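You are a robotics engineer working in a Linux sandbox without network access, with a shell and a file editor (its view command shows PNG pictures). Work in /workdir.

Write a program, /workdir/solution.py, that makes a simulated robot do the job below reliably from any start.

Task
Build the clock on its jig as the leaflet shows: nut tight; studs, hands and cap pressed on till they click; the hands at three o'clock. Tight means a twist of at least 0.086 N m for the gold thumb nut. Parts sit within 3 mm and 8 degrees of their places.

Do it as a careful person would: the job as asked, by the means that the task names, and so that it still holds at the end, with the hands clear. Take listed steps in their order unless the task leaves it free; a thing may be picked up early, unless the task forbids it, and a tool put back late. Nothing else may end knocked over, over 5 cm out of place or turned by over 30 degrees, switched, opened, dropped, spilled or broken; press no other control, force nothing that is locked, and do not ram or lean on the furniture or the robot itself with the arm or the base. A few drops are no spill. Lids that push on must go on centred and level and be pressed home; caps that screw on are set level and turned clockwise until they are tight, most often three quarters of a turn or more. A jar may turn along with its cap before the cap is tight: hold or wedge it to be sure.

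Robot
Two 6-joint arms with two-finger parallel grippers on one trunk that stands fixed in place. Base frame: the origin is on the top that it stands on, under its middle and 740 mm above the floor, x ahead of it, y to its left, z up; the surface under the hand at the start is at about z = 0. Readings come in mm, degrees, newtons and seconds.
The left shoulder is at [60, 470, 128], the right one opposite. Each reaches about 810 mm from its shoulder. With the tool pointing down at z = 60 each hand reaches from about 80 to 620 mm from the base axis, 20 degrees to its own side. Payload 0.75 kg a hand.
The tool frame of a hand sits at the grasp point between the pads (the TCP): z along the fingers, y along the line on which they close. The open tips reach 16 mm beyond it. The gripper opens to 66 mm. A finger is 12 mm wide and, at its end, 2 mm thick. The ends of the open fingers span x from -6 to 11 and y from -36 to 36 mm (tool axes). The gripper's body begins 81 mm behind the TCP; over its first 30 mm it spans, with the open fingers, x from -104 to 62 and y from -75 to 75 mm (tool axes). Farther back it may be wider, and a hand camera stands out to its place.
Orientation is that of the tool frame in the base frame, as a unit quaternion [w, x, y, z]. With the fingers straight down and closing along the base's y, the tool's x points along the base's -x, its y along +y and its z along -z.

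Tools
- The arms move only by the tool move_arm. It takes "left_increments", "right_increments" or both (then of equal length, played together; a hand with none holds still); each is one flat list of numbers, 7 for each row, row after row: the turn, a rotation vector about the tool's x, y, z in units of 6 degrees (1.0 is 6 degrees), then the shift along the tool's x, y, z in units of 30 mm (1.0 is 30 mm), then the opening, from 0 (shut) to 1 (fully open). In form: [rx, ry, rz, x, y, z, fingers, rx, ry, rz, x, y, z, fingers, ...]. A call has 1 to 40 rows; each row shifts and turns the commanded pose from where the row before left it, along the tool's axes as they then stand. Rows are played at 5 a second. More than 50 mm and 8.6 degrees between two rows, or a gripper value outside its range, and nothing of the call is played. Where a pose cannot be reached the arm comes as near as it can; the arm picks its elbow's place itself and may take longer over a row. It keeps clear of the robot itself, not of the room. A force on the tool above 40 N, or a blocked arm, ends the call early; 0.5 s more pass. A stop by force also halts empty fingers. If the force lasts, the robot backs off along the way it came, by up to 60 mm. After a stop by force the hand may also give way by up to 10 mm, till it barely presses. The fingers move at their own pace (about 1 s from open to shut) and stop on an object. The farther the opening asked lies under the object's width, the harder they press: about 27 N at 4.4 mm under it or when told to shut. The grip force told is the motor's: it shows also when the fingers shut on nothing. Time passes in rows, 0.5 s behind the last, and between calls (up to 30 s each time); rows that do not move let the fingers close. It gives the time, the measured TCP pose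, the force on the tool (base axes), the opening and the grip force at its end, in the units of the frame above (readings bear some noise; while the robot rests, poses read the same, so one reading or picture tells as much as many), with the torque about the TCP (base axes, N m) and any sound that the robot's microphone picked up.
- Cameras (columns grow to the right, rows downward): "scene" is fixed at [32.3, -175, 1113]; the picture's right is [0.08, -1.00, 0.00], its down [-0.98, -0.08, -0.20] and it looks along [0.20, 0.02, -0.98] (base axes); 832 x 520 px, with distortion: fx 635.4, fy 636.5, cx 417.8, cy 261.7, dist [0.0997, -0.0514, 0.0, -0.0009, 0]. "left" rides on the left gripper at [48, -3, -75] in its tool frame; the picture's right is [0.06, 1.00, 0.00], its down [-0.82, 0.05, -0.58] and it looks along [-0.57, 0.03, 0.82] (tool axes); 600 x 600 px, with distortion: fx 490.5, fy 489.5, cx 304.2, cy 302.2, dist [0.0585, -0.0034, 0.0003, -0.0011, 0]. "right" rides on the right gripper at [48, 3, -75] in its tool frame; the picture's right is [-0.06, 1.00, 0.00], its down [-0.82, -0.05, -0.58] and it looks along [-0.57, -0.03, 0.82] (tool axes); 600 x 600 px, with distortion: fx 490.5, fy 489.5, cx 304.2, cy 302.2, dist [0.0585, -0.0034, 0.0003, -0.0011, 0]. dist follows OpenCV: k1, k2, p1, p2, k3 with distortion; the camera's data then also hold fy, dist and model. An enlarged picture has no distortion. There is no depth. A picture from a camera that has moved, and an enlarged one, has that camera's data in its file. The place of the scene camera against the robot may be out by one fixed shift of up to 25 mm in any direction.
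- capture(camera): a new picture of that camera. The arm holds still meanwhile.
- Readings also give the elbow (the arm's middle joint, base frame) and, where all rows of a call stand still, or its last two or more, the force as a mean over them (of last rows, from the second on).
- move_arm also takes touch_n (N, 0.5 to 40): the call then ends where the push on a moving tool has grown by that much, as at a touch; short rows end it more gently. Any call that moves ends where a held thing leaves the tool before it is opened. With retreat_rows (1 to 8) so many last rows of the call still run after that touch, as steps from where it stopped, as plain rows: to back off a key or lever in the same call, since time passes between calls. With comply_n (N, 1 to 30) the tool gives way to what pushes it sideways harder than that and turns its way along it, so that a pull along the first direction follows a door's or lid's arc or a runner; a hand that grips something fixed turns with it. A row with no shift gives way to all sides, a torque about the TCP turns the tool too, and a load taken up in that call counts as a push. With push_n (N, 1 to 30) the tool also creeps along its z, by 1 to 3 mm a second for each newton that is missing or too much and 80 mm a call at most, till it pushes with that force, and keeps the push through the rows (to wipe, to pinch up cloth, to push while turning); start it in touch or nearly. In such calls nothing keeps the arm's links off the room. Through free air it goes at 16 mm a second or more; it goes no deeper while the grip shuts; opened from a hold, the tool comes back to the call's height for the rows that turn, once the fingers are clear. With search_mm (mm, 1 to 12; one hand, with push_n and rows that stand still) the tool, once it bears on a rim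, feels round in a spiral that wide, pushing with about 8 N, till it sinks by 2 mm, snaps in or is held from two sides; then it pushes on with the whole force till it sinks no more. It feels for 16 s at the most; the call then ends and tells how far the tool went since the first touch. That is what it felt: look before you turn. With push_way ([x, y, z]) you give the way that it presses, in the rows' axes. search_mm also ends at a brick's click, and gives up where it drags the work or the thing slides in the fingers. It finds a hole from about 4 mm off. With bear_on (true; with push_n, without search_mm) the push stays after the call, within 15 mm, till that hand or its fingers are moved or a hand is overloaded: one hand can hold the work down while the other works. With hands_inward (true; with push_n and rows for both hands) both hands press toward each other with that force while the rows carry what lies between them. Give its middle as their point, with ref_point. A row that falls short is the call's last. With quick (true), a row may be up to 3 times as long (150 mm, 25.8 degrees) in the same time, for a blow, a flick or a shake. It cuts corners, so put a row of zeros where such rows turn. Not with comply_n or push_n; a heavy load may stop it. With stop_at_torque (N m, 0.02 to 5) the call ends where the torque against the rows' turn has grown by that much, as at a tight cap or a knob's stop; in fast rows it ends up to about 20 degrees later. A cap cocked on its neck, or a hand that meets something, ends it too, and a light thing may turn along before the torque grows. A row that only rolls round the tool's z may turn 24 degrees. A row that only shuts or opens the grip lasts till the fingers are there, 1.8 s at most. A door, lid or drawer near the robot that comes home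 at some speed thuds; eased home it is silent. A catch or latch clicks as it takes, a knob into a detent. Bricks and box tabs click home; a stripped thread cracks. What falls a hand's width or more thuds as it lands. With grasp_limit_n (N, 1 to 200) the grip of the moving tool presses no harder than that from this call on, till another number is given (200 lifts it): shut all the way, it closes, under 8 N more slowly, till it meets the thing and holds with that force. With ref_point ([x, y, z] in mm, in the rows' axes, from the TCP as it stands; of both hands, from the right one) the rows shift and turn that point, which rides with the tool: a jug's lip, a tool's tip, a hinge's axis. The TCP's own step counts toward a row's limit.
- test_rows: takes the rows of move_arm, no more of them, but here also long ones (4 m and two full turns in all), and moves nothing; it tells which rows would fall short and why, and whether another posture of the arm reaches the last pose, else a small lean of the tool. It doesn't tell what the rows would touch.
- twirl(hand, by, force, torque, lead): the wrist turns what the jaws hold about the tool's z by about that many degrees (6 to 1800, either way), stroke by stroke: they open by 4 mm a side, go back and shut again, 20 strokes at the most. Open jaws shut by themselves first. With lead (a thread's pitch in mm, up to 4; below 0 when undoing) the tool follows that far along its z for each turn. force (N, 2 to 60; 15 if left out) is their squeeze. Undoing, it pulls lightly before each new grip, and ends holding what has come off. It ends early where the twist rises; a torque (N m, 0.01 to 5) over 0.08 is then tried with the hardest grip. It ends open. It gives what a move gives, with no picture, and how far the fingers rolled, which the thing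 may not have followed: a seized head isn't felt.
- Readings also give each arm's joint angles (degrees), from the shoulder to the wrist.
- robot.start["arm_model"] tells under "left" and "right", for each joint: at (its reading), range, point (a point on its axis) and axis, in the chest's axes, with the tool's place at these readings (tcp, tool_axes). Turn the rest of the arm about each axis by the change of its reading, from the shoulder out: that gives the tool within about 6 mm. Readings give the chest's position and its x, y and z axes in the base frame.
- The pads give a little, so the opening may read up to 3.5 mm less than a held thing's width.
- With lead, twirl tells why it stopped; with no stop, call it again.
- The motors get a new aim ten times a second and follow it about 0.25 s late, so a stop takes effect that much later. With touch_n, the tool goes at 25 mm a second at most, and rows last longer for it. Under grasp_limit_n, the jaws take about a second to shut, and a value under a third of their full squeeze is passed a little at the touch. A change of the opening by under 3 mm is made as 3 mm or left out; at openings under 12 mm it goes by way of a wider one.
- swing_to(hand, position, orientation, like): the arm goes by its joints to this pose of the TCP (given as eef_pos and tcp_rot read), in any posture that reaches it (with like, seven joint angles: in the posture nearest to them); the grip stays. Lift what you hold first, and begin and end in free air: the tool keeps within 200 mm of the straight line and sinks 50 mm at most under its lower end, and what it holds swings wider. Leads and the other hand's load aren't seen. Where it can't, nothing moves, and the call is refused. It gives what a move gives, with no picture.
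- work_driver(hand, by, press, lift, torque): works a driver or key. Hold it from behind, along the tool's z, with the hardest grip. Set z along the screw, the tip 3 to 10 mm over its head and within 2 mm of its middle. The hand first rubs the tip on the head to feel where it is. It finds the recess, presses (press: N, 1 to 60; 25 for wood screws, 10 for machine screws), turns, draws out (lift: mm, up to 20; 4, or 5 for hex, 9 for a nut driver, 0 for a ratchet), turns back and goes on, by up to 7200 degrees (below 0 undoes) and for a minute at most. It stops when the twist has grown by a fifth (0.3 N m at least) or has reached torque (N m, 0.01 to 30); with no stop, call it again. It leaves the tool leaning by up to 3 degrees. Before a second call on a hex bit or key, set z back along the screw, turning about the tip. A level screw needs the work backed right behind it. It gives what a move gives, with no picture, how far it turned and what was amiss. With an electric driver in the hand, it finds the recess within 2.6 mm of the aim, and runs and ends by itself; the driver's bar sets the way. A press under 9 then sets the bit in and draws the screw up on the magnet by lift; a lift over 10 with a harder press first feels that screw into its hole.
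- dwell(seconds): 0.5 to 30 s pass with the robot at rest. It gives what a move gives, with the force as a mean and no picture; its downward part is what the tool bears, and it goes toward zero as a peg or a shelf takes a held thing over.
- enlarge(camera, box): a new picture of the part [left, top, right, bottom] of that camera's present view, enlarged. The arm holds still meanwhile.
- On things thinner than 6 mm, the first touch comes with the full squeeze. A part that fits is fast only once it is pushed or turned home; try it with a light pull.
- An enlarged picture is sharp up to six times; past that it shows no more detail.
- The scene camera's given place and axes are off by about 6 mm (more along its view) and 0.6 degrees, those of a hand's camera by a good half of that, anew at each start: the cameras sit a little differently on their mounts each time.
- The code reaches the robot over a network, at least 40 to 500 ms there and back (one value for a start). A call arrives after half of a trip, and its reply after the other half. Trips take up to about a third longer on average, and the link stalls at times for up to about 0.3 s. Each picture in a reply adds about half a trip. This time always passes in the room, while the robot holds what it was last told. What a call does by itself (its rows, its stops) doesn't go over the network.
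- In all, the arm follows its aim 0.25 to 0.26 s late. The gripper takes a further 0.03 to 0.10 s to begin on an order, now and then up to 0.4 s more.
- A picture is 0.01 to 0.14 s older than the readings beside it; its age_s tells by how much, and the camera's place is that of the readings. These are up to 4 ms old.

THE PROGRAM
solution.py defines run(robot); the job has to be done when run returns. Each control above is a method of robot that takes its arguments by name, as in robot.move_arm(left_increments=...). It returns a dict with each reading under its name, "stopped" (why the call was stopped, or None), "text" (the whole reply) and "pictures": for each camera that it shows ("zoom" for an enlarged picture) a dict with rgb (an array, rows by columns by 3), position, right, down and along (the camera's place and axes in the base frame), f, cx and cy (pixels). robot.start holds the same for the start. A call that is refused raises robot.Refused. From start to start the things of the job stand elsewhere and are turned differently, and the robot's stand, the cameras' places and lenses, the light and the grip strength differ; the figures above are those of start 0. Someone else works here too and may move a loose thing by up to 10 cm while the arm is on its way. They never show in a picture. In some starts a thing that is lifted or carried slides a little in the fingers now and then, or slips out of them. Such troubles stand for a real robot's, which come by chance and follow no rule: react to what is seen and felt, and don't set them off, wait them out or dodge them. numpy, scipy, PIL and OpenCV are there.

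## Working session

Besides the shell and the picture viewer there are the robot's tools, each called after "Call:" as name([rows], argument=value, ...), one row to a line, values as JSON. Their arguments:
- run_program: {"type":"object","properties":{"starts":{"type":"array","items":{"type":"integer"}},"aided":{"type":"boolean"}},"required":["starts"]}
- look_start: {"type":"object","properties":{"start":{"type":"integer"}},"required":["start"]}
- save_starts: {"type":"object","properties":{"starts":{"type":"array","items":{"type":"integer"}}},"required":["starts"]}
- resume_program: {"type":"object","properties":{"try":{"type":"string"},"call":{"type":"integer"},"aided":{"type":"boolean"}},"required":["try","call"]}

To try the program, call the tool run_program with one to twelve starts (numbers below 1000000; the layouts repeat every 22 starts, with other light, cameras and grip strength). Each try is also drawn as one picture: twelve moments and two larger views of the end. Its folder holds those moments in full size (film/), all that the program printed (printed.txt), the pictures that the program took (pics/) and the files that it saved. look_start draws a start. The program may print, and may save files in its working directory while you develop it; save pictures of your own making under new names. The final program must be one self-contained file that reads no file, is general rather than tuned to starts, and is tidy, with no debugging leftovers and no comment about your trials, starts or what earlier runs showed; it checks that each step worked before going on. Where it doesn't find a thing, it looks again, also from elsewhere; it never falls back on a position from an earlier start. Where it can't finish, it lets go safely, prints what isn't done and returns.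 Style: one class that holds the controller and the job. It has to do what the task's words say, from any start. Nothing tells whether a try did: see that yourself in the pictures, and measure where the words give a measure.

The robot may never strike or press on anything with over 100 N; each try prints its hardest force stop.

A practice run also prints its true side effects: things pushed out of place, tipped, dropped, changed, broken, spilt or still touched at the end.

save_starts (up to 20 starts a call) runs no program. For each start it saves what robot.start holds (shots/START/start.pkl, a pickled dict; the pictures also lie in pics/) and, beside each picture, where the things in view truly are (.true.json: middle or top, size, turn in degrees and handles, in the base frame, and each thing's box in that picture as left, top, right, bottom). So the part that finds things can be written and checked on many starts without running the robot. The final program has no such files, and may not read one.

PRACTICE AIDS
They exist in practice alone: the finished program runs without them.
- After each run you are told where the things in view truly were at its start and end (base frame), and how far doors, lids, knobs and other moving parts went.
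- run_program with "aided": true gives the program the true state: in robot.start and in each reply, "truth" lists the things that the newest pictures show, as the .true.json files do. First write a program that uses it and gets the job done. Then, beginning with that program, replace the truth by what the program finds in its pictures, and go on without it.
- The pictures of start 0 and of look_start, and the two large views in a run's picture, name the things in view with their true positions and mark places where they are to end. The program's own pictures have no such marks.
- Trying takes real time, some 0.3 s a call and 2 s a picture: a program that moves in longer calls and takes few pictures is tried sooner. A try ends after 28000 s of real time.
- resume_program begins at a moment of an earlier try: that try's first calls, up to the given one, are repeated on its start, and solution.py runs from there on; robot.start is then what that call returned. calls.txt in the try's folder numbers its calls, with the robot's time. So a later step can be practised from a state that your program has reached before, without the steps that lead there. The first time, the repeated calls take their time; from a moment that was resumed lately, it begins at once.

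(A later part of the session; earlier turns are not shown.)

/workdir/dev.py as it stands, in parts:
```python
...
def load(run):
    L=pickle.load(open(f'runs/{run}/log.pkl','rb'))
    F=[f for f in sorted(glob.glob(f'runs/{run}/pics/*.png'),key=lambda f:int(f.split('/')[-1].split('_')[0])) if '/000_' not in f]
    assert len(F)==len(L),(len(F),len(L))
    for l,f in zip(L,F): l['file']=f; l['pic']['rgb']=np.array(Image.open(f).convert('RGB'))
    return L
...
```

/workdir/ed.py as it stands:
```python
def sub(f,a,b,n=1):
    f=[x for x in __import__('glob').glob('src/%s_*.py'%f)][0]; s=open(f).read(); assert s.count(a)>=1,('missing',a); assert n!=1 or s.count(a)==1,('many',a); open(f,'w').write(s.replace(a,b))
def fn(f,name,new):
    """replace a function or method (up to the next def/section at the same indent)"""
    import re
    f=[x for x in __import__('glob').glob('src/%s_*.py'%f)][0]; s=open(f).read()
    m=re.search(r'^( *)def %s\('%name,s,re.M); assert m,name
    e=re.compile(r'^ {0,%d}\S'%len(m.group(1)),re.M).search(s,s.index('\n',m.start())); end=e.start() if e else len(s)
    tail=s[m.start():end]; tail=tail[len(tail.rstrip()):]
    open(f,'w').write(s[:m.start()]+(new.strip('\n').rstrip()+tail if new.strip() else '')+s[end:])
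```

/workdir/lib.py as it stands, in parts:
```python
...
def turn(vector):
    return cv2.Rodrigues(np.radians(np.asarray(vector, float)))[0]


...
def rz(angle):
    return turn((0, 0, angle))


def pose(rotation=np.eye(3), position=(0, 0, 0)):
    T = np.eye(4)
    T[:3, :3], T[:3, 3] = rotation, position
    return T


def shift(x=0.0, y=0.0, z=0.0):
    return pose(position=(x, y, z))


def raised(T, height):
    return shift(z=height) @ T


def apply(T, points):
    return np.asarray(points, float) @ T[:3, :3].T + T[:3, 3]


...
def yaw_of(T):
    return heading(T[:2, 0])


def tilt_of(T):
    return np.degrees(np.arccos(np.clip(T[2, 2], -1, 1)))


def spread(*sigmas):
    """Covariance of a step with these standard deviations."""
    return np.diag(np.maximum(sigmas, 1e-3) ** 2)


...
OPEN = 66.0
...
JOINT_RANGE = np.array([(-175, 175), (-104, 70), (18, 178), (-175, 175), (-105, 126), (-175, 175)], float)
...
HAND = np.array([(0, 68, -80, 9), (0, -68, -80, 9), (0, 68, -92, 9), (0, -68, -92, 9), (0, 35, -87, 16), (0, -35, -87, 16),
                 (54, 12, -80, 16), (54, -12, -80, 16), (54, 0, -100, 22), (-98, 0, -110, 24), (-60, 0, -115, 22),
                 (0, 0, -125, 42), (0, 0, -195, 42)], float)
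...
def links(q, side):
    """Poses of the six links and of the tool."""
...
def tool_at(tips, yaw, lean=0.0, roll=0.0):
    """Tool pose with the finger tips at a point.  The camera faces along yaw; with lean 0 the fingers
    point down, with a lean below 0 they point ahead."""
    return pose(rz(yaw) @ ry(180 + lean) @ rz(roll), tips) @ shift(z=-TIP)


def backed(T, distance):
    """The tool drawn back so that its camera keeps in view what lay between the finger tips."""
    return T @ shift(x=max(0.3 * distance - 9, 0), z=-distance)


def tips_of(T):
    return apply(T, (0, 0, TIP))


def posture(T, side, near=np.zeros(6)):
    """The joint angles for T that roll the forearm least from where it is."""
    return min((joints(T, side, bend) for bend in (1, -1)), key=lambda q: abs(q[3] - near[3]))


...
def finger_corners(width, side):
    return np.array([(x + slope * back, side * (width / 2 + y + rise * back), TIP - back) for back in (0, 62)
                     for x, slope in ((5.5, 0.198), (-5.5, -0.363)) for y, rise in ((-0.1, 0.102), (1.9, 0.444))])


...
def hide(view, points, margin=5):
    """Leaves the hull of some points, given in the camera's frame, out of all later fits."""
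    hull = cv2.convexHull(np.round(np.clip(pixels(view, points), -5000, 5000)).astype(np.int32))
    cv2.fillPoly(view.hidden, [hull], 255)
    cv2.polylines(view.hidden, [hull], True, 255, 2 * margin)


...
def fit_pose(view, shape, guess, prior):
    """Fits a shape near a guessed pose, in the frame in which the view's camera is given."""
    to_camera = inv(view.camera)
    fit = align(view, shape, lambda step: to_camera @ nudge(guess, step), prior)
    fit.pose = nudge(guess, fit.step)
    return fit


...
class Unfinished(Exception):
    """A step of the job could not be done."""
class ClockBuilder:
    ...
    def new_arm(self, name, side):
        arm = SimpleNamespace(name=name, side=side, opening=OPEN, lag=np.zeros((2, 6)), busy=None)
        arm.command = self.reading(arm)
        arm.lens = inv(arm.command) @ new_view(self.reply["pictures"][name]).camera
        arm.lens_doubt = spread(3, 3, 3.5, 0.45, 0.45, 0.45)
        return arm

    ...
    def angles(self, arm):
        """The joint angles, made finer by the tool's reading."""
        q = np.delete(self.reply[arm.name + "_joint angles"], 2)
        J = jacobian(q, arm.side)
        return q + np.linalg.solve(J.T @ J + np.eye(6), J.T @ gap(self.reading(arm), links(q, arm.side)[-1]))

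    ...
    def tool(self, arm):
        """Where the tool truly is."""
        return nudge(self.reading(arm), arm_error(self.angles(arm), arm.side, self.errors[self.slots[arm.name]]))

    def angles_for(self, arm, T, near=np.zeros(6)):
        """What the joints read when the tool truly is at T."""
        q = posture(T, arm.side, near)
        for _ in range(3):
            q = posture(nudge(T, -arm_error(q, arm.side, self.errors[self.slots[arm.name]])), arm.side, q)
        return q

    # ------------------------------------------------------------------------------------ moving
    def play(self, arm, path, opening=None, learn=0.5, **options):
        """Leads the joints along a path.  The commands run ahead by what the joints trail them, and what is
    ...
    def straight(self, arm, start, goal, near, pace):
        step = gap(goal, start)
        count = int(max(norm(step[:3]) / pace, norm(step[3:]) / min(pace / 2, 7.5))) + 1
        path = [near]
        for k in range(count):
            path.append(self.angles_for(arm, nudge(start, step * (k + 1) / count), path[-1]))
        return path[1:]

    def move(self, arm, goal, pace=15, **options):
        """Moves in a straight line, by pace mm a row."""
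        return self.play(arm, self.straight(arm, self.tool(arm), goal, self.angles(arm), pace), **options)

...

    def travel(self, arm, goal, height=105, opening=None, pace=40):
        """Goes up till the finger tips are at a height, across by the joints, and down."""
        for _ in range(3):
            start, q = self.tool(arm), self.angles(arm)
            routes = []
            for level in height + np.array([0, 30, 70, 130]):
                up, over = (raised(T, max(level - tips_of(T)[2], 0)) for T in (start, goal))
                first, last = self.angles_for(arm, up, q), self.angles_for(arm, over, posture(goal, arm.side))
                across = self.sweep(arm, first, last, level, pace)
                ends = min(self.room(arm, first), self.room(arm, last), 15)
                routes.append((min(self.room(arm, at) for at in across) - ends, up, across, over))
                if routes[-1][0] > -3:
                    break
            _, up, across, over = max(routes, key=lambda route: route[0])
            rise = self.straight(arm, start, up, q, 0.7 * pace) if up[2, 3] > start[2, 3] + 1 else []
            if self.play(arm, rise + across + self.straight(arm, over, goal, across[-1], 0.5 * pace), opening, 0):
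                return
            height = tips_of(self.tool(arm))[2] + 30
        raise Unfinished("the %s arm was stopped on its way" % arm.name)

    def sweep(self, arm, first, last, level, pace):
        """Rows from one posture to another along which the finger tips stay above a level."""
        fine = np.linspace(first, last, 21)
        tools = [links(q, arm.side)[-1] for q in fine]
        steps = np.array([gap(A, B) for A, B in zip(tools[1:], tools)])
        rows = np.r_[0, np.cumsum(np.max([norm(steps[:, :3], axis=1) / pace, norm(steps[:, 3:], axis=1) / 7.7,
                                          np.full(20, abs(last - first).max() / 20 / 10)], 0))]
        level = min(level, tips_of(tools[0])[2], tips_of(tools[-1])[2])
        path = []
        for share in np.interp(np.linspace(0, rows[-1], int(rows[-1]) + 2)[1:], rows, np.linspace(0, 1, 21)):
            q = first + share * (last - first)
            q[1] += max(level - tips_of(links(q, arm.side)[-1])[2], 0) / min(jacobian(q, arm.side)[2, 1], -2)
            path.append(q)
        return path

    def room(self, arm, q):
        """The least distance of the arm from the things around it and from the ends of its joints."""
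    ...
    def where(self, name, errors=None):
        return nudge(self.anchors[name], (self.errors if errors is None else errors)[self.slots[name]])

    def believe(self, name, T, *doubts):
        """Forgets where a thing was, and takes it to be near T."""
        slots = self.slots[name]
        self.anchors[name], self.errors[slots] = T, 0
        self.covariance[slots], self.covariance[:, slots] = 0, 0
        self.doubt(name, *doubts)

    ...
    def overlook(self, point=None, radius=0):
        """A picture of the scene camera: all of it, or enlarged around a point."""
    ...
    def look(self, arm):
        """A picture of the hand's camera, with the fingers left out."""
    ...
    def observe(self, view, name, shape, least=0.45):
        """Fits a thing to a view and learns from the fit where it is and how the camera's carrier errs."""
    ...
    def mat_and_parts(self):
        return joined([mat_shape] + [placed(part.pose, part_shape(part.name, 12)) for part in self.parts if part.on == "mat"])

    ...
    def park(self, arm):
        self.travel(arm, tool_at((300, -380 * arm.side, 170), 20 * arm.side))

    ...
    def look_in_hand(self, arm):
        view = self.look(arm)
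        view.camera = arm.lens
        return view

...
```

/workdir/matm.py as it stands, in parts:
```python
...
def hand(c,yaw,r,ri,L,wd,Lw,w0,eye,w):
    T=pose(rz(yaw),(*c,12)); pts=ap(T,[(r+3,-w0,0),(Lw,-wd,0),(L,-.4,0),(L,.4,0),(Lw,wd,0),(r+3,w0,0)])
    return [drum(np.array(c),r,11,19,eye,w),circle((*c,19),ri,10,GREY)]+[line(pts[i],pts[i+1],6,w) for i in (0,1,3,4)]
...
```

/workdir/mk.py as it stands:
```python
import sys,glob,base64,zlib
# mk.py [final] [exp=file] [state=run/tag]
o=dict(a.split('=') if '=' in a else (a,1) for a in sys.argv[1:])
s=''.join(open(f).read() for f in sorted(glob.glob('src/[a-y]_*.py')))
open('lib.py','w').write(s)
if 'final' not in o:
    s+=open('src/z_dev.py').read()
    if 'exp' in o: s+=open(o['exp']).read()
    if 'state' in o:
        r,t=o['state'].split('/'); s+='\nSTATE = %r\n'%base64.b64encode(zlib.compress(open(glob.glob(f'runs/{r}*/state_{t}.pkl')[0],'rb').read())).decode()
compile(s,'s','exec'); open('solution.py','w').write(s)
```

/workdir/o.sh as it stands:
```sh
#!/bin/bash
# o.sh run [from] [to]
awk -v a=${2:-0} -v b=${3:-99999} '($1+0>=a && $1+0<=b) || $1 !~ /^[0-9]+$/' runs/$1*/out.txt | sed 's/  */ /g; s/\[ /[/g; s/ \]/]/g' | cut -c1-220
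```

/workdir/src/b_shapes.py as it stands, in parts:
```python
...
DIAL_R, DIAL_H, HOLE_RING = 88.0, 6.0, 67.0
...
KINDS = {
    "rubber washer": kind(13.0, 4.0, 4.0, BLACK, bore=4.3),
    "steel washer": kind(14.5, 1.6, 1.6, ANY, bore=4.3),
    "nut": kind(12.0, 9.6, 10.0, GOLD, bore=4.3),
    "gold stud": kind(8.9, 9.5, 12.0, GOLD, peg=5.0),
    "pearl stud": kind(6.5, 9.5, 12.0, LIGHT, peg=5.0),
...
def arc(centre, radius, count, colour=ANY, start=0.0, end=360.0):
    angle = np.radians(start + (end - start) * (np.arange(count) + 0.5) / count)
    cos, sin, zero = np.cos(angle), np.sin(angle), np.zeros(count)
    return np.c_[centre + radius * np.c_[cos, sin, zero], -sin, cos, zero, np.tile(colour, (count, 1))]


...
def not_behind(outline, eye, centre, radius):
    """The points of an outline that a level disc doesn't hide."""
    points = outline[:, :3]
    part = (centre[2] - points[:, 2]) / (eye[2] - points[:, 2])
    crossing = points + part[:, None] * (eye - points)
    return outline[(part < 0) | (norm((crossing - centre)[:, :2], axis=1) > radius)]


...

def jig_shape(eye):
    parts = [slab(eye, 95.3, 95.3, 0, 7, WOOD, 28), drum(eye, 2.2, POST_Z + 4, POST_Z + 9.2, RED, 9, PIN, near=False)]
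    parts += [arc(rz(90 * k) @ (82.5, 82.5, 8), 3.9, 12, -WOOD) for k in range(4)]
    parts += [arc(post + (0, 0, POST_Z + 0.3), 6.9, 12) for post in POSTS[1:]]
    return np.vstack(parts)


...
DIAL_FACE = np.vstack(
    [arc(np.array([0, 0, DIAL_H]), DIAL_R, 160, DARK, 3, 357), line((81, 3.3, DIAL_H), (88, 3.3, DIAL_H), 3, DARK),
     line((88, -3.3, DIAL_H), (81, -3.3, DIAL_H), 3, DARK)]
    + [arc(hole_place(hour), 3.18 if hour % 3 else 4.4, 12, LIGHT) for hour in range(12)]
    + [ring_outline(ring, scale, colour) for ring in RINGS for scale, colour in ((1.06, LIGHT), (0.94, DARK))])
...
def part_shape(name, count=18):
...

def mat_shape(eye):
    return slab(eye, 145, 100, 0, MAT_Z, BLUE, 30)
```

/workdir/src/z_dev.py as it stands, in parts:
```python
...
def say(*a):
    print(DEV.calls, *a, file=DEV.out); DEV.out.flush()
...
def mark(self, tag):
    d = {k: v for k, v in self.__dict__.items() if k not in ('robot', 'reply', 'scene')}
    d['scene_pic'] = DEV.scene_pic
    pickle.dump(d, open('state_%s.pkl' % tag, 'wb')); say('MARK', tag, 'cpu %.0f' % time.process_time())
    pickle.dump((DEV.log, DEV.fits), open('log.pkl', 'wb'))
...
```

View /workdir/start0/pics/000_scene.png

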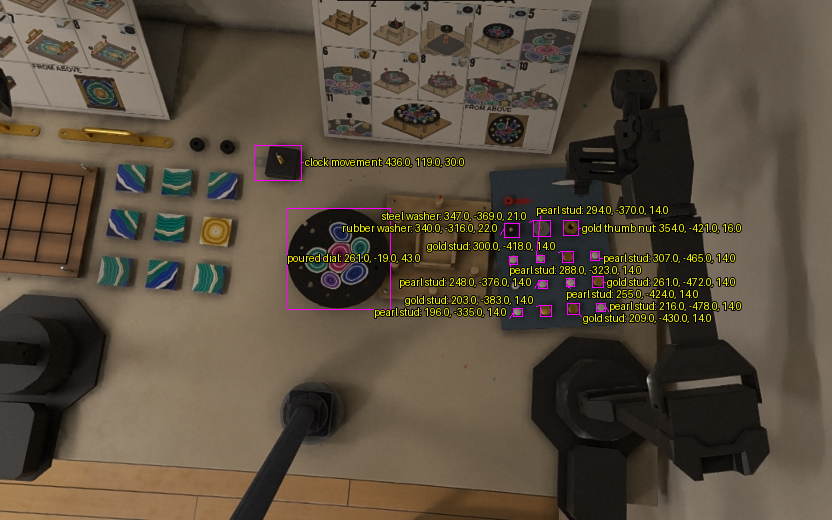

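```bash
cd /workdir && ./o.sh 013; ls runs runs/013*; cat fits.py; ls v | head -50
```

```text
1 129s travel/main r n14 tips [255.4 -335.9 110.2] err [1.3 0.2 0.2] 0.4 F [7 -1 1] w 66.1
1 plan right (165, 90) 26.76088755350718
2 136s travel/main r n18 tips [176.5 -76.7 112.9] err [1.3 -1.5 0.5] 0.3 F [2 -5 2] w 66.1
3 see right dial True m0.84 n443 s1.4 [1.2 3.9 1.9 -0.4 0.7 0.1] [257.7 -19.3 40.] y49.1 t0.0
4 138s main/run r n5 tips [180.6 -72.8 80.4] err [1.2 -0.4 0.9] 0.4 F [1 -3 4] w 66.1
5 see right dial True m0.80 n451 s0.6 [0.3 0.3 0.4 -0.1 -0. 0.1] [257.7 -19.3 40.] y49.1 t0.0
6 139s main/run r n3 tips [186.1 -68.7 64.8] err [0.9 -0.2 1.3] 0.2 F [0 -7 4] w 66.1
8 141s main/run r n5 tips [206.7 -54.6 63.5] err [-1.7 -1.7 0.1] 0.1 F [0 -6 4] w 66.1
10 MARK rim cpu 3
11 143s main/run r n5 tips [208.1 -52.3 68.] err [-0.2 0.5 0.6] 0.2 F [-1 -1 0] w 5.5
12 fingers 0 -> 5.5 26.7
15 146s main/run r n6 tips [208.3 -53.5 97.3] err [0. -1.4 -1.2] 0.2 F [-1 1 -10] w 5.5
18 see scene dial True m0.91 n598 s0.4 [0.6 -0.6 -1. -1. 0.1 0.4] [258.9 -19.9 77.5] y49.5 t16.9
18 grip [-0.07 -0.36 -1.97 0.57 0.85 0.24]
19 150s main/run r n2 tips [207.8 -54. 120.6] err [-0.3 -0.4 -1.6] 0.2 F [-1 0 -9] w 5.5
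20 152s main/run r n7 tips [232.6 -167.2 115.] err [0.1 2. -0.2] 0.4 F [1 -8 2] w 5.5
21 153s main/run r n3 tips [232.1 -171.3 100.5] err [-0.5 -2.4 -0.2] 0.6 F [0 1 2] w 5.5
22 see scene dial True m0.92 n598 s0.3 [-0.9 -0.6 0.7 -0.3 -0. 0.1] [293.7 -187.9 93.] y-0.6 t5.6
24 grip [0.27 0.8 -2.1 0.5 1.09 0.3] [293.8 -185.9 0.] y-0.2 t0.0
24 MARK end cpu 7
runs:
003_start1
004_start1
005_start1
006_start1
007_start1
007_start13
007_start8
008_start0
008_start8
009_start0
009_start8
010_start0
010_start1
010_start8
011_start0
012_start0
012_start8
013_start0

runs/013_start0:
calls.txt
film
film.png
log.pkl
out.txt
pics
printed.txt
solution.py
state_end.pkl
state_rim.pkl
# fits.py run cols width call[:x0,y0,x1,y1] ... : pictures of these calls with fitted outlines (prefix r: raw)
import sys; from dev import *
run=glob.glob(f'runs/{sys.argv[1]}')[0] if glob.glob(f'runs/{sys.argv[1]}') else glob.glob(f'runs/{sys.argv[1]}*')[0]
log,fits=pickle.load(open(run+'/log.pkl','rb')); ims=[]; W=int(sys.argv[3])
F=sorted([f for f in glob.glob(run+'/pics/*.png')],key=lambda f:int(f.split('/')[-1].split('_')[0]))
idx=[i for i,l in enumerate(log) if i and l[2].get('pictures')]; files=dict(zip(idx[::-1],F[::-1]))
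for a in sys.argv[4:]:
    raw=a[0]=='r'; a=a.lstrip('r'); c=int(a.split(':')[0]); im=bright(np.array(Image.open(files[c]).convert('RGB')),.75)
    b=[int(x) for x in a.split(':')[1].split(',')] if ':' in a else [0,0,im.shape[1],im.shape[0]]
    k=W/(b[2]-b[0]); im=cv2.resize(im[b[1]:b[3],b[0]:b[2]],None,fx=k,fy=k,interpolation=cv2.INTER_CUBIC if k>1 else cv2.INTER_AREA)
    for cc,at,ok in fits:
        if cc==c and not raw:
            for p,g in zip(at.astype(float),ok): cv2.circle(im,tuple(np.round(((p-b[:2]+.5)*k-.5)*8).astype(int)),8,(0,255,0) if g else (255,0,0),-1,cv2.LINE_AA,3)
    ims.append(im)
sheet(ims,int(sys.argv[2]),W,labels=sys.argv[4:])
a.png
b.png
m0.png
m1.png
m2.png
m3.png
```

```bash
cd /workdir && cat > t1.py <<'E'
import pickle, numpy as np
from lib import *
np.set_printoptions(suppress=True, precision=1, linewidth=200)
log,_=pickle.load(open('runs/013_start0/log.pkl','rb'))
for c in (1,2):
    name,k,r=log[c]
    rows=np.reshape(k['right_increments'],(-1,7))
    T=r['dev']['command'].copy()
    Ts=[T]
    for row in rows[::-1]:
        R=turn(row[:3]*6); Rp=T[:3,:3]@R.T
        T=pose(Rp,T[:3,3]-Rp@(row[3:6]*30)); Ts.append(T)
    shaft=np.array([[293.8,-185.9,z] for z in range(42,88,3)])
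    for T in Ts[::-1]:
        f=np.vstack([np.linspace(finger_corners(66,s)[:4],finger_corners(66,s)[4:],8).reshape(-1,3) for s in (1,-1)])
        P=apply(T,f); H=apply(T,HAND[:,:3])
        print(c,tips_of(T), 'fingers',norm(P[:,None]-shaft,axis=2).min().round(1),'low',P[:,2].min().round(1),'hand',(norm(H[:,None]-shaft,axis=2)-HAND[:,3:]).min().round(1), (H[:,2]-HAND[:,3]).min().round(1))
E
python3 t1.py; python3 fits.py 013 3 420 r3 r5 r9 r10 r23 r24
```

```text
1 [ 295.3 -172.8  115.7] fingers 36.9 low 114.3 hand 114.5 190.8
1 [ 297.  -175.1  119.4] fingers 41.5 low 118.0 hand 118.2 194.4
1 [ 295.2 -200.2  113.9] fingers 37.4 low 110.5 hand 118.2 188.5
1 [ 293.2 -220.   113.8] fingers 39.5 low 108.2 hand 122.0 185.9
1 [ 290.  -237.9  114. ] fingers 51.0 low 106.3 hand 130.1 182.3
1 [ 286.1 -253.9  114.3] fingers 65.7 low 104.9 hand 141.1 177.7
1 [ 281.9 -268.   114.8] fingers 80.5 low 104.1 hand 153.7 172.4
1 [ 277.7 -280.6  115.4] fingers 94.5 low 103.8 hand 166.9 166.4
1 [ 273.7 -291.7  116. ] fingers 107.3 low 104.2 hand 177.8 160.1
1 [ 270.2 -301.6  116.6] fingers 118.6 low 105.1 hand 188.9 153.6
1 [ 267.4 -310.5  117. ] fingers 128.5 low 106.5 hand 200.4 147.0
1 [ 265.3 -318.8  117.2] fingers 137.1 low 108.3 hand 211.7 140.5
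1 [ 264.  -326.7  117.1] fingers 144.5 low 110.5 hand 222.4 134.3
1 [ 263.5 -334.5  116.6] fingers 151.0 low 112.5 hand 230.7 128.4
1 [ 264.2 -333.6  117.7] fingers 150.4 low 113.7 hand 230.4 129.6
2 [ 264.2 -333.6  117.7] fingers 150.4 low 113.7 hand 230.4 129.6
2 [ 284.8 -318.7  115.9] fingers 125.9 low 110.0 hand 207.3 128.4
2 [ 298.9 -302.5  112.7] fingers 103.4 low 104.8 hand 183.9 125.1
2 [ 310.6 -284.8  109.9] fingers 82.0 low 99.9 hand 160.9 122.0
2 [ 319.8 -265.9  110.2] fingers 64.3 low 98.3 hand 142.2 121.0
2 [ 326.3 -246.2  110.5] fingers 47.4 low 96.5 hand 127.6 119.9
2 [ 329.7 -226.1  110.8] fingers 38.3 low 94.6 hand 107.7 118.8
2 [ 330.1 -205.8  111.1] fingers 40.3 low 92.6 hand 89.8 117.7
2 [ 327.4 -185.8  111.3] fingers 46.5 low 90.6 hand 78.4 116.7
2 [ 321.5 -166.4  111.5] fingers 25.4 low 88.5 hand 71.7 115.9
2 [ 312.5 -148.1  111.6] fingers 5.4 low 86.4 hand 70.6 114.1
2 [ 300.4 -131.2  111.6] fingers 13.0 low 84.4 hand 68.2 106.7
2 [ 285.4 -116.2  111.5] fingers 27.1 low 82.6 hand 76.5 99.1
2 [ 267.8 -103.3  111.4] fingers 52.3 low 80.9 hand 96.3 91.5
2 [247.9 -93.  111.1] fingers 80.2 low 79.0 hand 110.3 83.9
2 [226.  -85.2 110.9] fingers 107.5 low 74.8 hand 119.3 76.3
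2 [202.7 -80.1 113.9] fingers 133.0 low 74.0 hand 136.3 71.7
2 [178.3 -77.7 119.6] fingers 157.2 low 74.1 hand 158.2 70.0
2 [179.2 -79.2 120.9] fingers 155.5 low 75.4 hand 157.7 71.4
```

View /workdir/runs/013_start0/film.png

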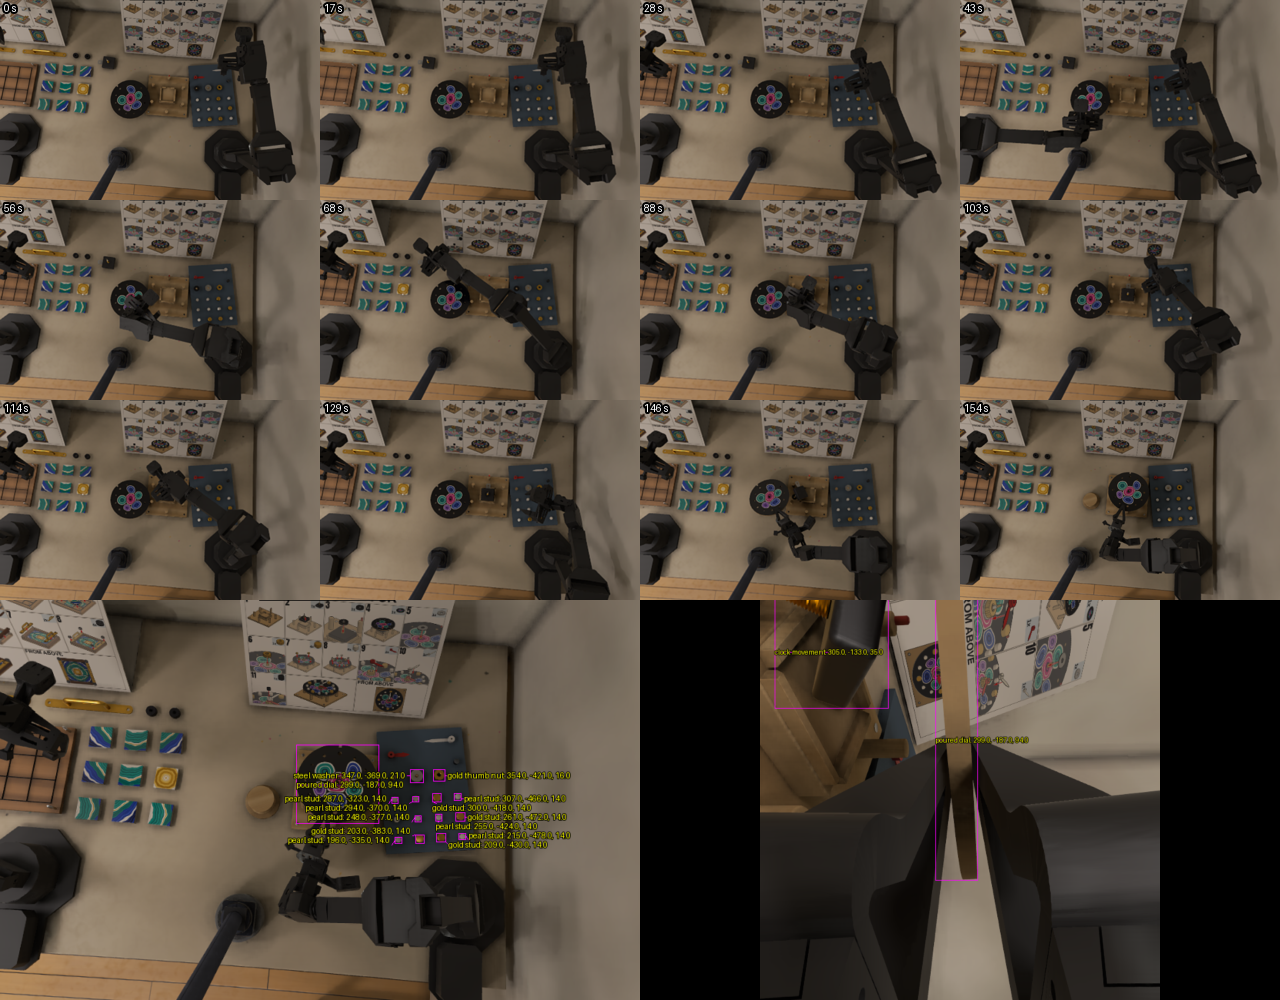

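```bash
cd /workdir && cat > p.py <<'E'
from ed import *
sub('b','''def jig_shape(eye):''','''def lowest(T, width):
    """Height of the lowest point of the hand."""
    fingers = np.vstack([finger_corners(width, side) for side in (1, -1)])
    return min(apply(T, fingers)[:, 2].min(), (apply(T, HAND[:, :3])[:, 2] - HAND[:, 3]).min())


def jig_shape(eye):''')
fn('d','travel','''
    def travel(self, arm, goal, height=105, opening=None, pace=40):
        """Goes up till all of the hand is above a height, across by the joints, and down."""
        width = max(self.width(arm), opening or 0)
        for _ in range(3):
            start, q = self.tool(arm), self.angles(arm)
            routes = []
            for level in height + np.array([0, 30, 70, 130]):
                up, over = (raised(T, max(level - lowest(T, width), 0)) for T in (start, goal))
                first, last = self.angles_for(arm, up, q), self.angles_for(arm, over, posture(goal, arm.side))
                across = self.sweep(arm, first, last, level, width, pace)
                ends = min(self.room(arm, first), self.room(arm, last), 15)
                routes.append((min(self.room(arm, at) for at in across) - ends, up, across, over))
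                if routes[-1][0] > -3:
                    break
            _, up, across, over = max(routes, key=lambda route: route[0])
            rise = self.straight(arm, start, up, q, 0.7 * pace) if up[2, 3] > start[2, 3] + 1 else []
            if self.play(arm, rise + across + self.straight(arm, over, goal, across[-1], 0.5 * pace), opening, 0):
                return
            height = lowest(self.tool(arm), width) + 30
        raise Unfinished("the %s arm was stopped on its way" % arm.name)
''')
sub('d','def sweep(self, arm, first, last, level, pace):','def sweep(self, arm, first, last, level, width, pace):')
sub('d','along which the finger tips stay above','along which the hand stays above')
sub('d','level = min(level, tips_of(tools[0])[2], tips_of(tools[-1])[2])','level = min(level, lowest(tools[0], width), lowest(tools[-1], width))')
sub('d','max(level - tips_of(links(q, arm.side)[-1])[2], 0)','max(level - lowest(links(q, arm.side)[-1], width), 0)')
E
python3 p.py && cat >> x4.py <<'E'

    mark(self, 'over')
    for z, a in ((84, 5), (76, 5), (69, 5.5), (66, 6), (63, 6), (60, 6.5)):
        self.move(arm, over(z, a), 3, learn=0.5 * (z > 64))
        self.believe('dial', self.tool(arm) @ inv(grip), 1, 1, 1, 1, 1, 1)
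        self.observe(self.overlook(self.where('dial')[:3, 3], 105), 'dial', dial_shape); self.look(arm)
    mark(self, 'low')
    for w in (12, 20, 35, 66):
        self.fingers(arm, w); self.look(arm)
    self.look(self.left)
    self.move(arm, shift(*(rz(side + yaw_of(self.where('jig'))) @ (45, 0, 0))) @ self.tool(arm), 6); self.look(arm)
    self.believe('dial', raised(self.where('jig'), 45), 2, 2, 3, 3, 3, 3)
    self.observe(self.overlook(self.where('dial')[:3, 3], 105), 'dial', dial_shape)
E
python3 mk.py exp=x4.py state=012_start0/end
```

```text
(no output)
```

Call:
resume_program(try="012_start0", call=99)

```text
start 0: the program ran to its end; ended at 171 s after 54 calls; force stops 0; side effects: none; picture: runs/014_start0/film.png
truly, at the start (base frame, mm): clock movement middle [436.0, 119.0, 30.0], turned -3.0 degrees; poured dial middle [261.0, -19.0, 43.0], turned -41.0 degrees; rubber washer middle [340.0, -316.0, 22.0], turned 98.0 degrees; steel washer middle [347.0, -369.0, 21.0], turned 98.0 degrees; gold thumb nut middle [354.0, -421.0, 16.0], turned 98.0 degrees; gold stud middle [261.0, -472.0, 14.0], turned 98.0 degrees; gold stud middle [300.0, -418.0, 14.0], turned 98.0 degrees; gold stud middle [203.0, -383.0, 14.0], turned 98.0 degrees; gold stud middle [209.0, -430.0, 14.0], turned 98.0 degrees; pearl stud middle [196.0, -335.0, 14.0], turned 98.0 degrees; pearl stud middle [248.0, -376.0, 14.0], turned 98.0 degrees; pearl stud middle [216.0, -478.0, 14.0], turned 98.0 degrees; pearl stud middle [288.0, -323.0, 14.0], turned 98.0 degrees; pearl stud middle [255.0, -424.0, 14.0], turned 98.0 degrees; pearl stud middle [307.0, -465.0, 14.0], turned 98.0 degrees; pearl stud middle [294.0, -370.0, 14.0], turned 98.0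 degrees
truly, at the end (base frame, mm): clock movement middle [311.0, -185.0, 56.0], turned -90.0 degrees; poured dial middle [297.0, -184.0, 49.0], turned -90.0 degrees; steel washer middle [347.0, -369.0, 21.0], turned 98.0 degrees; gold thumb nut middle [354.0, -421.0, 16.0], turned 98.0 degrees; gold stud middle [261.0, -472.0, 14.0], turned 98.0 degrees; gold stud middle [300.0, -418.0, 14.0], turned 98.0 degrees; gold stud middle [203.0, -383.0, 14.0], turned 98.0 degrees; gold stud middle [209.0, -430.0, 14.0], turned 98.0 degrees; pearl stud middle [196.0, -335.0, 14.0], turned 98.0 degrees; pearl stud middle [248.0, -377.0, 14.0], turned 98.0 degrees; pearl stud middle [215.0, -478.0, 14.0], turned 98.0 degrees; pearl stud middle [287.0, -323.0, 14.0], turned 98.0 degrees; pearl stud middle [255.0, -424.0, 14.0], turned 98.0 degrees; pearl stud middle [307.0, -466.0, 14.0], turned 98.0 degrees; pearl stud middle [294.0, -370.0, 14.0], turned 98.0 degrees; pearl stud middle [242.0, -329.0, 14.0], turned 98.0 degrees
```

```bash
cd /workdir && ./o.sh 014 18; python3 fits.py 014 4 330 r27 r33 r39 r42 r44 r46 r50 r53
```

```text
18 see scene dial True m0.91 n598 s0.5 [0.6 -1. -1.2 -0.5 0.3 0.9] [258.8 -18.8 76.7] y49.0 t16.7
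18 grip [0.2 0.32 -1.72 0.4 0.47 0.88]
19 150s main/run r n2 tips [207.5 -52.5 121.] err [-0.2 -0.1 -0.4] 0.1 F [-1 2 -10] w 5.5
20 152s main/run r n7 tips [231.6 -166.8 115.6] err [-0.5 2.6 0.3] 0.3 F [1 -7 3] w 5.5
21 153s main/run r n3 tips [231.6 -170.4 100.3] err [-0.6 -1.2 -0.7] 0.3 F [0 0 3] w 5.5
22 see scene dial True m0.94 n598 s0.2 [-0.4 -0.4 0.6 -0.3 -0. -0.1] [293.5 -186.9 93.] y-0.3 t5.3
24 grip [0.48 0.75 -1.92 0.33 0.73 0.79] [293.7 -185.8 0.] y-0.2 t0.0
24 MARK over cpu 7
25 156s main/run r n4 tips [231.6 -169. 90.7] err [-0.1 0.6 -0.2] 0.1 F [0 -7 3] w 5.5
26 see scene dial True m0.95 n598 s0.3 [-0.2 0.2 0.6 -0.2 0.1 0.] [293.6 -185.2 83.7] y-0.2 t5.2
28 157s main/run r n3 tips [231.7 -170.4 82.4] err [-0.1 -0.7 -0.6] 0.6 F [0 -1 4] w 5.5
29 see scene dial True m0.95 n598 s0.4 [-0.2 0.3 0.4 -0.2 0. -0.1] [293.5 -187. 75.6] y-0.4 t5.0
31 159s main/run r n2 tips [231.8 -169.4 76.9] err [-0.1 0.3 0.4] 0.4 F [1 1 2] w 5.5
32 see scene dial True m0.93 n598 s0.4 [-0.1 0.3 0.5 -0.2 0. 0.] [293.6 -185.4 69.2] y-0.0 t5.8
34 160s main/run r n1 tips [231.4 -169.9 73.5] err [-0.7 -0.1 -0.5] 0.3 F [0 -1 2] w 5.5
35 see scene dial True m0.94 n598 s0.2 [-0. 0.1 0.2 -0.1 -0.1 -0.] [293.2 -186.3 65.2] y-0.2 t6.3
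37 161s main/run r n1 tips [231.8 -169.2 70.8] err [-0.4 0.6 -0.2] 0.6 F [0 -8 3] w 5.5
38 see scene dial True m0.93 n598 s0.4 [-0.1 0.3 0.2 -0.2 -0.1 -0.] [293.3 -185.6 62.6] y-0.2 t6.3
40 163s main/run r n1 tips [232.3 -169.4 69.2] err [0. 0.5 0.6] 0.2 F [-2 6 -4] w 5.5
41 see scene dial True m0.92 n598 s0.6 [0. 0.5 0.2 -0.3 0.1 0.] [293.7 -185.7 60.7] y-0.2 t6.6
42 MARK low cpu 8
43 fingers 12 -> 11.6 0.5
45 fingers 20 -> 19.7 0.4
47 fingers 35 -> 34.8 0.2
49 fingers 66 -> 65.8 0.1
52 170s main/run r n8 tips [188.9 -158.1 71.1] err [-0. -0.1 1.9] 0.4 F [2 -7 4] w 65.8
54 see scene dial True m0.93 n598 s0.8 [-0.5 0.7 -3.1 -0.2 -0.1 0.1] [293.4 -185.7 46.1] y-0.2 t0.2
54 MARK end cpu 10
```

View /workdir/v/a.png

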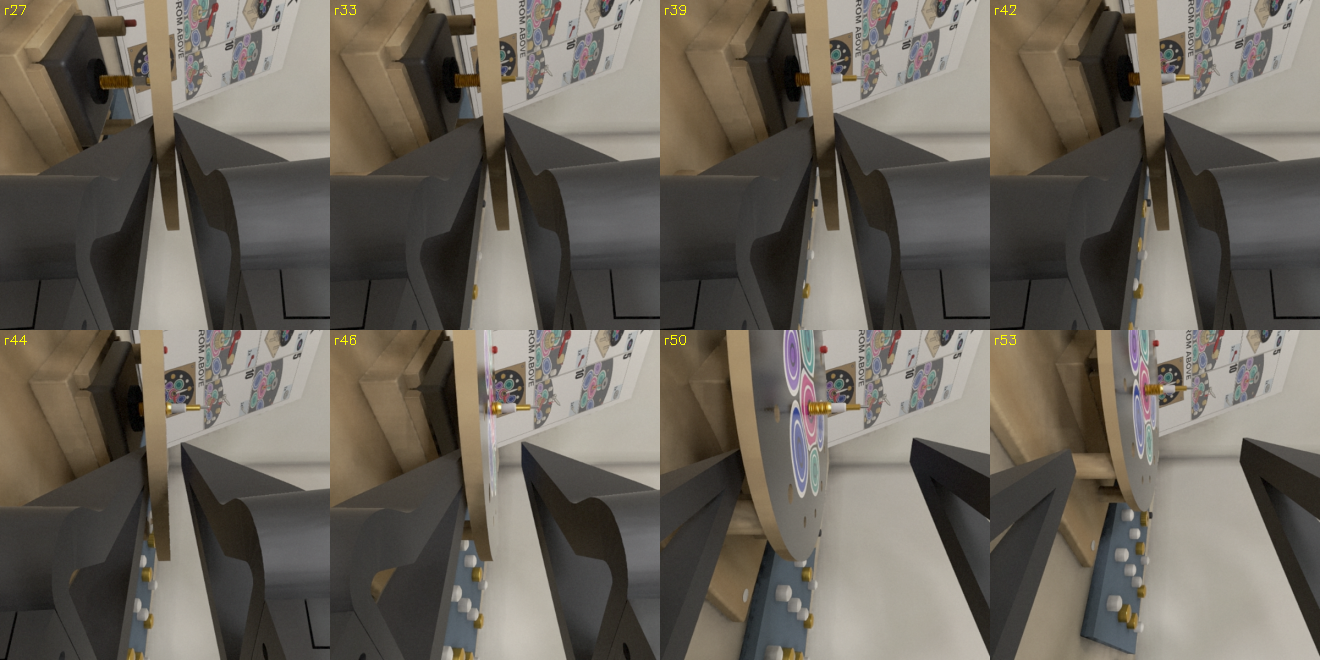

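```bash
cd /workdir && tail -3 runs/014*/calls.txt | cut -c1-200 && cat > p.py <<'E'
from ed import *
sub('b','''def mat_shape(eye):''','''def part_hulls(name):
    """Sets of points whose hulls cover a part."""
    part = KINDS[name]
    hub = np.vstack([arc(np.array([0, 0, z]), part.radius + 0.5, 12)[:, :3] for z in (0, part.height)])
    return [hub] + [np.array([(x, side * y, 1) for x, y in ((0, 3), *part.blade) for side in (1, -1)])] * bool(part.blade)


def mat_shape(eye):''')
sub('d','''lag=np.zeros((2, 6)), busy=None)''','''lag=np.zeros((2, 6)), busy=None)''')
fn('e','take','''
    def clock_shape(self):
        """What the parts on the dial leave to be seen of it."""
        discs = [(apply(part.pose, (0, 0, z)), KINDS[part.name].radius + 1.5) for part in self.parts if part.on == "dial"
                 for z in (0.1, KINDS[part.name].height)]

        def shape(eye):
            outline = DIAL_FACE
            for centre, radius in discs:
                outline = not_behind(outline, eye, centre, radius)
            return outline

        return shape

    def place_of(self, part):
        return self.where(part.on) @ part.pose

    def take(self, arm, part, yaw, lean, depth):
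        kind_ = KINDS[part.name]
        shape = part_shape(part.name)

        def grip():
            return tool_at(apply(self.place_of(part), (0, 0, depth)), yaw, lean)

        self.travel(arm, backed(grip(), 35), opening=OPEN)
        self.observe(self.look(arm), "mat", self.mat_and_parts())
        self.move(arm, backed(grip(), 16), 6, opening=2 * kind_.radius + 14)
        view = self.look(arm)
        self.observe(view, "mat", self.mat_and_parts())
        fit = fit_pose(view, shape, self.place_of(part), spread(1, 1, 0, 0, 0, 3 * bool(kind_.blade)))
        say('part', fit.match, fit.step)
        part.pose = inv(self.where("mat")) @ fit.pose
        for distance in (7, 3, 0):
            self.move(arm, backed(grip(), distance), 3)
        self.observe(self.look(arm), "mat", self.mat_and_parts())
        self.fingers(arm, 0)
        held = inv(self.tool(arm)) @ self.place_of(part)
        say('grip', held[:3, 3])
        held[1, 3] = 0
        part.on = "hand"
        self.move(arm, raised(self.tool(arm), 25), 6)
        fit = fit_pose(self.look_in_hand(arm), shape, held, spread(1, 0.5, 0.5, 1, 3, 0))
        say('held', fit.match, fit.step, fit.pose[:3, 3])
        return fit.pose
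''')
E
python3 p.py && cat > x5.py <<'E'
def hover(self, arm, part, held, spot, yaw, lean, zs):
    """spot: xy in the dial frame; zs: heights above the dial's top"""
    def goal(z):
        R = tool_at((0, 0, 0), yaw, lean)[:3, :3]
        return pose(R, apply(self.where('dial'), (*spot[:2], DIAL_H + z)) - R @ held[:3, 3])
    def see():
        nonlocal held
        view = self.look(arm); cam = view.camera; view.camera = arm.lens
        fit = fit_pose(view, part_shape(part.name), held, spread(1, .5, .5, 1, 3, 3 * bool(KINDS[part.name].blade))); view.camera = cam
        for h in part_hulls(part.name): hide(view, apply(inv(arm.lens) @ fit.pose, h))
        self.observe(view, 'dial', self.clock_shape())
        P = inv(self.where('dial')) @ self.tool(arm) @ fit.pose
        say('  held m%.2f' % fit.match, fit.step.round(1), 'off', (P[:3, 3] - (*spot[:2], DIAL_H)), 'tilt %.1f yaw %.1f' % (tilt_of(P), yaw_of(P)))
    self.travel(arm, goal(zs[0])); see()
    for z in zs[1:]:
        self.move(arm, goal(z), 3); see()
    return goal, see
def P(self, name): return [p for p in self.parts if p.name == name and p.on == 'mat'][0]
def tell(self, arm): say('   >>', self.reply['stopped'], tips_of(self.tool(arm)), 'F', self.reply[arm.name + '_contact_force'], 'M', self.reply[arm.name + '_moment'], 'w', self.width(arm), 'q', self.angles(arm).round(), '%.0fs' % self.reply['time_s'])
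def main(self):
    R = self.right
    self.believe('dial', raised(self.where('jig'), 46), .4, .4, 1, .3, .3, .5)
    self.park(R)
    part = P(self, 'steel washer'); held = self.take(R, part, 40, 0, -2)
    goal, see = hover(self, R, part, held, (0, 0), 50, 0, (50, 40, 25, 15))
    self.move(R, goal(5), 3, learn=0); see()
    self.fingers(R, 40); self.move(R, raised(self.tool(R), 20)); self.look(R)
    part.on, part.pose = 'dial', shift(z=DIAL_H)
    mark(self, 'washer')
    part = P(self, 'nut'); held = self.take(R, part, 30, 0, 3)
    goal, see = hover(self, R, part, held, (0, 0), 50, 0, (50, 40, 25, 15))
    self.move(R, goal(11), 2, learn=0); see()
    self.move(R, goal(8), 2, learn=0); see()
    mark(self, 'nut')
    self.reply = self.robot.twirl(hand='right', by=720, lead=1.25, torque=0.12); tell(self, R); say(self.reply['text'])
    self.look(R)
    self.fingers(R, 40); tell(self, R); self.look(R)
E
python3 mk.py exp=x5.py state=014_start0/end
```

```text
151 170.3 s move_arm
152 170.4 s capture
153 170.6 s enlarge
```

Call:
resume_program(try="014_start0", call=153)

```text
start 0: the program ran to its end; ended at 174 s after 3 calls; force stops 0; side effects: none; picture: runs/015_start0/film.png
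truly, at the start (base frame, mm): clock movement middle [436.0, 119.0, 30.0], turned -3.0 degrees; poured dial middle [261.0, -19.0, 43.0], turned -41.0 degrees; rubber washer middle [340.0, -316.0, 22.0], turned 98.0 degrees; steel washer middle [347.0, -369.0, 21.0], turned 98.0 degrees; gold thumb nut middle [354.0, -421.0, 16.0], turned 98.0 degrees; gold stud middle [261.0, -472.0, 14.0], turned 98.0 degrees; gold stud middle [300.0, -418.0, 14.0], turned 98.0 degrees; gold stud middle [203.0, -383.0, 14.0], turned 98.0 degrees; gold stud middle [209.0, -430.0, 14.0], turned 98.0 degrees; pearl stud middle [196.0, -335.0, 14.0], turned 98.0 degrees; pearl stud middle [248.0, -376.0, 14.0], turned 98.0 degrees; pearl stud middle [216.0, -478.0, 14.0], turned 98.0 degrees; pearl stud middle [288.0, -323.0, 14.0], turned 98.0 degrees; pearl stud middle [255.0, -424.0, 14.0], turned 98.0 degrees; pearl stud middle [307.0, -465.0, 14.0], turned 98.0 degrees; pearl stud middle [294.0, -370.0, 14.0], turned 98.0 degrees
truly, at the end (base frame, mm): clock movement middle [311.0, -185.0, 56.0], turned -90.0 degrees; poured dial middle [297.0, -184.0, 49.0], turned -90.0 degrees; steel washer middle [347.0, -369.0, 21.0], turned 98.0 degrees; gold thumb nut middle [354.0, -421.0, 16.0], turned 98.0 degrees; gold stud middle [261.0, -472.0, 14.0], turned 98.0 degrees; gold stud middle [300.0, -418.0, 14.0], turned 98.0 degrees; gold stud middle [203.0, -383.0, 14.0], turned 98.0 degrees; gold stud middle [209.0, -430.0, 14.0], turned 98.0 degrees; pearl stud middle [196.0, -335.0, 14.0], turned 98.0 degrees; pearl stud middle [248.0, -377.0, 14.0], turned 98.0 degrees; pearl stud middle [215.0, -478.0, 14.0], turned 98.0 degrees; pearl stud middle [287.0, -323.0, 14.0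], turned 98.0 degrees; pearl stud middle [255.0, -424.0, 14.0], turned 98.0 degrees; pearl stud middle [307.0, -466.0, 14.0], turned 98.0 degrees; pearl stud middle [294.0, -370.0, 14.0], turned 98.0 degrees; pearl stud middle [242.0, -329.0, 14.0], turned 98.0 degrees
Traceback (most recent call last):
  File "solution.py", line 1138, in run
    main(self); mark(self, 'end')
    ~~~~^^^^^^
  File "solution.py", line 1167, in main
    self.park(R)
    ~~~~~~~~~^^^
  File "solution.py", line 934, in park
    self.travel(arm, tool_at((300, -380 * arm.side, 170), 20 * arm.side))
    ~~~~~~~~~~~^^^^^^^^^^^^^^^^^^^^^^^^^^^^^^^^^^^^^^^^^^^^^^^^^^^^^^^^^^
  File "solution.py", line 751, in travel
    raise Unfinished("the %s arm was stopped on its way" % arm.name)
<run_path>.Unfinished: the right arm was stopped on its way
```

```bash
cd /workdir && cat runs/015*/out.txt | head -8 | cut -c1-500; python3 -c "
import pickle
log,_=pickle.load(open('runs/015_start0/log.pkl','rb'))
for l in log: print(l[2]['right_joint angles'], l[2]['right_contact_force'])
"
```

```text
1    !! move_arm None ['right hand out of reach, approached as far as the arm can: row 3 (row 3: joint 5 at its end (1 is at the shoulder); short by 17.0 mm and 0.0 degrees)']
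1 172s travel/park r n27 tips [ 188.7 -156.5  129.1] err [-137.6  211.   -55.3] 138.9 F [ 0  3 -8] w 65.8
2    !! move_arm None ['right hand out of reach, approached as far as the arm can: row 1 (row 1: joint 5 at its end (1 is at the shoulder); short by 14.0 mm and 1.0 degrees)']
2 173s travel/park r n25 tips [ 189.2 -155.2  140.8] err [-137.1  212.1  -43.7] 139.1 F [-2  6 -6] w 65.8
3    !! move_arm None ['right hand out of reach, approached as far as the arm can: row 1 (row 1: joint 5 at its end (1 is at the shoulder); short by 14.0 mm and 1.0 degrees)']
3 174s travel/park r n25 tips [ 191.1 -155.4  151.7] err [-135.2  211.8  -32.9] 139.4 F [-1  4 -6] w 65.8
3 Traceback (most recent call last):
  File "solution.py", line 1138, in run
[102.7, 33.4, 0.0, 115.0, 117.7, -100.8, 63.5] [2.2, -7.1, 3.9]
[102.8, 24.4, 0.0, 115.0, 115.9, -104.4, 55.2] [-0.5, 2.9, -7.5]
[102.8, 22.2, 0.0, 115.0, 115.3, -104.5, 54.2] [-1.9, 5.7, -6.5]
[102.5, 20.2, 0.0, 115.0, 115.0, -104.6, 53.1] [-1.4, 4.3, -6.2]
```

```bash
cd /workdir && cat > p.py <<'E'
from ed import *
fn('b','lowest','''
def lowest(T, width):
    """Height of the lowest point of the fingers."""
    return min(apply(T, finger_corners(width, side))[:, 2].min() for side in (1, -1))
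''')
sub('d','''self.errors[self.slots[arm.name]])), arm.side, q)
        return q
''','''self.errors[self.slots[arm.name]])), arm.side, q)
        return np.clip(q, JOINT_RANGE[:, 0] + 2, JOINT_RANGE[:, 1] - 2)
''')
sub('d','till all of the hand is above','till the fingers are above')
sub('d','along which the hand stays above','along which the fingers stay above')
E
python3 p.py; python3 mk.py exp=x5.py state=014_start0/end
```

```text
(no output)
```

Call:
resume_program(try="014_start0", call=153)

```text
start 0: the program ran to its end; ended at 254 s after 52 calls; force stops 0; side effects: none; picture: runs/016_start0/film.png
truly, at the start (base frame, mm): clock movement middle [436.0, 119.0, 30.0], turned -3.0 degrees; poured dial middle [261.0, -19.0, 43.0], turned -41.0 degrees; rubber washer middle [340.0, -316.0, 22.0], turned 98.0 degrees; steel washer middle [347.0, -369.0, 21.0], turned 98.0 degrees; gold thumb nut middle [354.0, -421.0, 16.0], turned 98.0 degrees; gold stud middle [261.0, -472.0, 14.0], turned 98.0 degrees; gold stud middle [300.0, -418.0, 14.0], turned 98.0 degrees; gold stud middle [203.0, -383.0, 14.0], turned 98.0 degrees; gold stud middle [209.0, -430.0, 14.0], turned 98.0 degrees; pearl stud middle [196.0, -335.0, 14.0], turned 98.0 degrees; pearl stud middle [248.0, -376.0, 14.0], turned 98.0 degrees; pearl stud middle [216.0, -478.0, 14.0], turned 98.0 degrees; pearl stud middle [288.0, -323.0, 14.0], turned 98.0 degrees; pearl stud middle [255.0, -424.0, 14.0], turned 98.0 degrees; pearl stud middle [307.0, -465.0, 14.0], turned 98.0 degrees; pearl stud middle [294.0, -370.0, 14.0], turned 98.0 degrees
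truly, at the end (base frame, mm): clock movement middle [311.0, -185.0, 56.0], turned -90.0 degrees; poured dial middle [298.0, -185.0, 49.0], turned -90.0 degrees; steel washer middle [298.0, -185.0, 53.0], turned 109.0 degrees; gold thumb nut middle [298.0, -185.0, 63.0], turned -23.0 degrees; gold stud middle [261.0, -472.0, 14.0], turned 98.0 degrees; gold stud middle [300.0, -418.0, 14.0], turned 98.0 degrees; gold stud middle [203.0, -383.0, 14.0], turned 98.0 degrees; gold stud middle [209.0, -430.0, 14.0], turned 98.0 degrees; pearl stud middle [196.0, -335.0, 14.0], turned 98.0 degrees; pearl stud middle [248.0, -377.0, 14.0], turned 98.0 degrees; pearl stud middle [215.0, -478.0, 14.0], turned 98.0 degrees; pearl stud middle [287.0, -323.0, 14.0], turned 98.0 degrees; pearl stud middle [307.0, -466.0, 14.0], turned 98.0 degrees; pearl stud middle [242.0, -329.0, 14.0], turned 98.0 degrees; short hour hand middle [397.0, -327.0, 15.0], turned -82.0 degrees; long minute hand middle [440.0, -420.0, 15.0], turned 8.0 degrees
```

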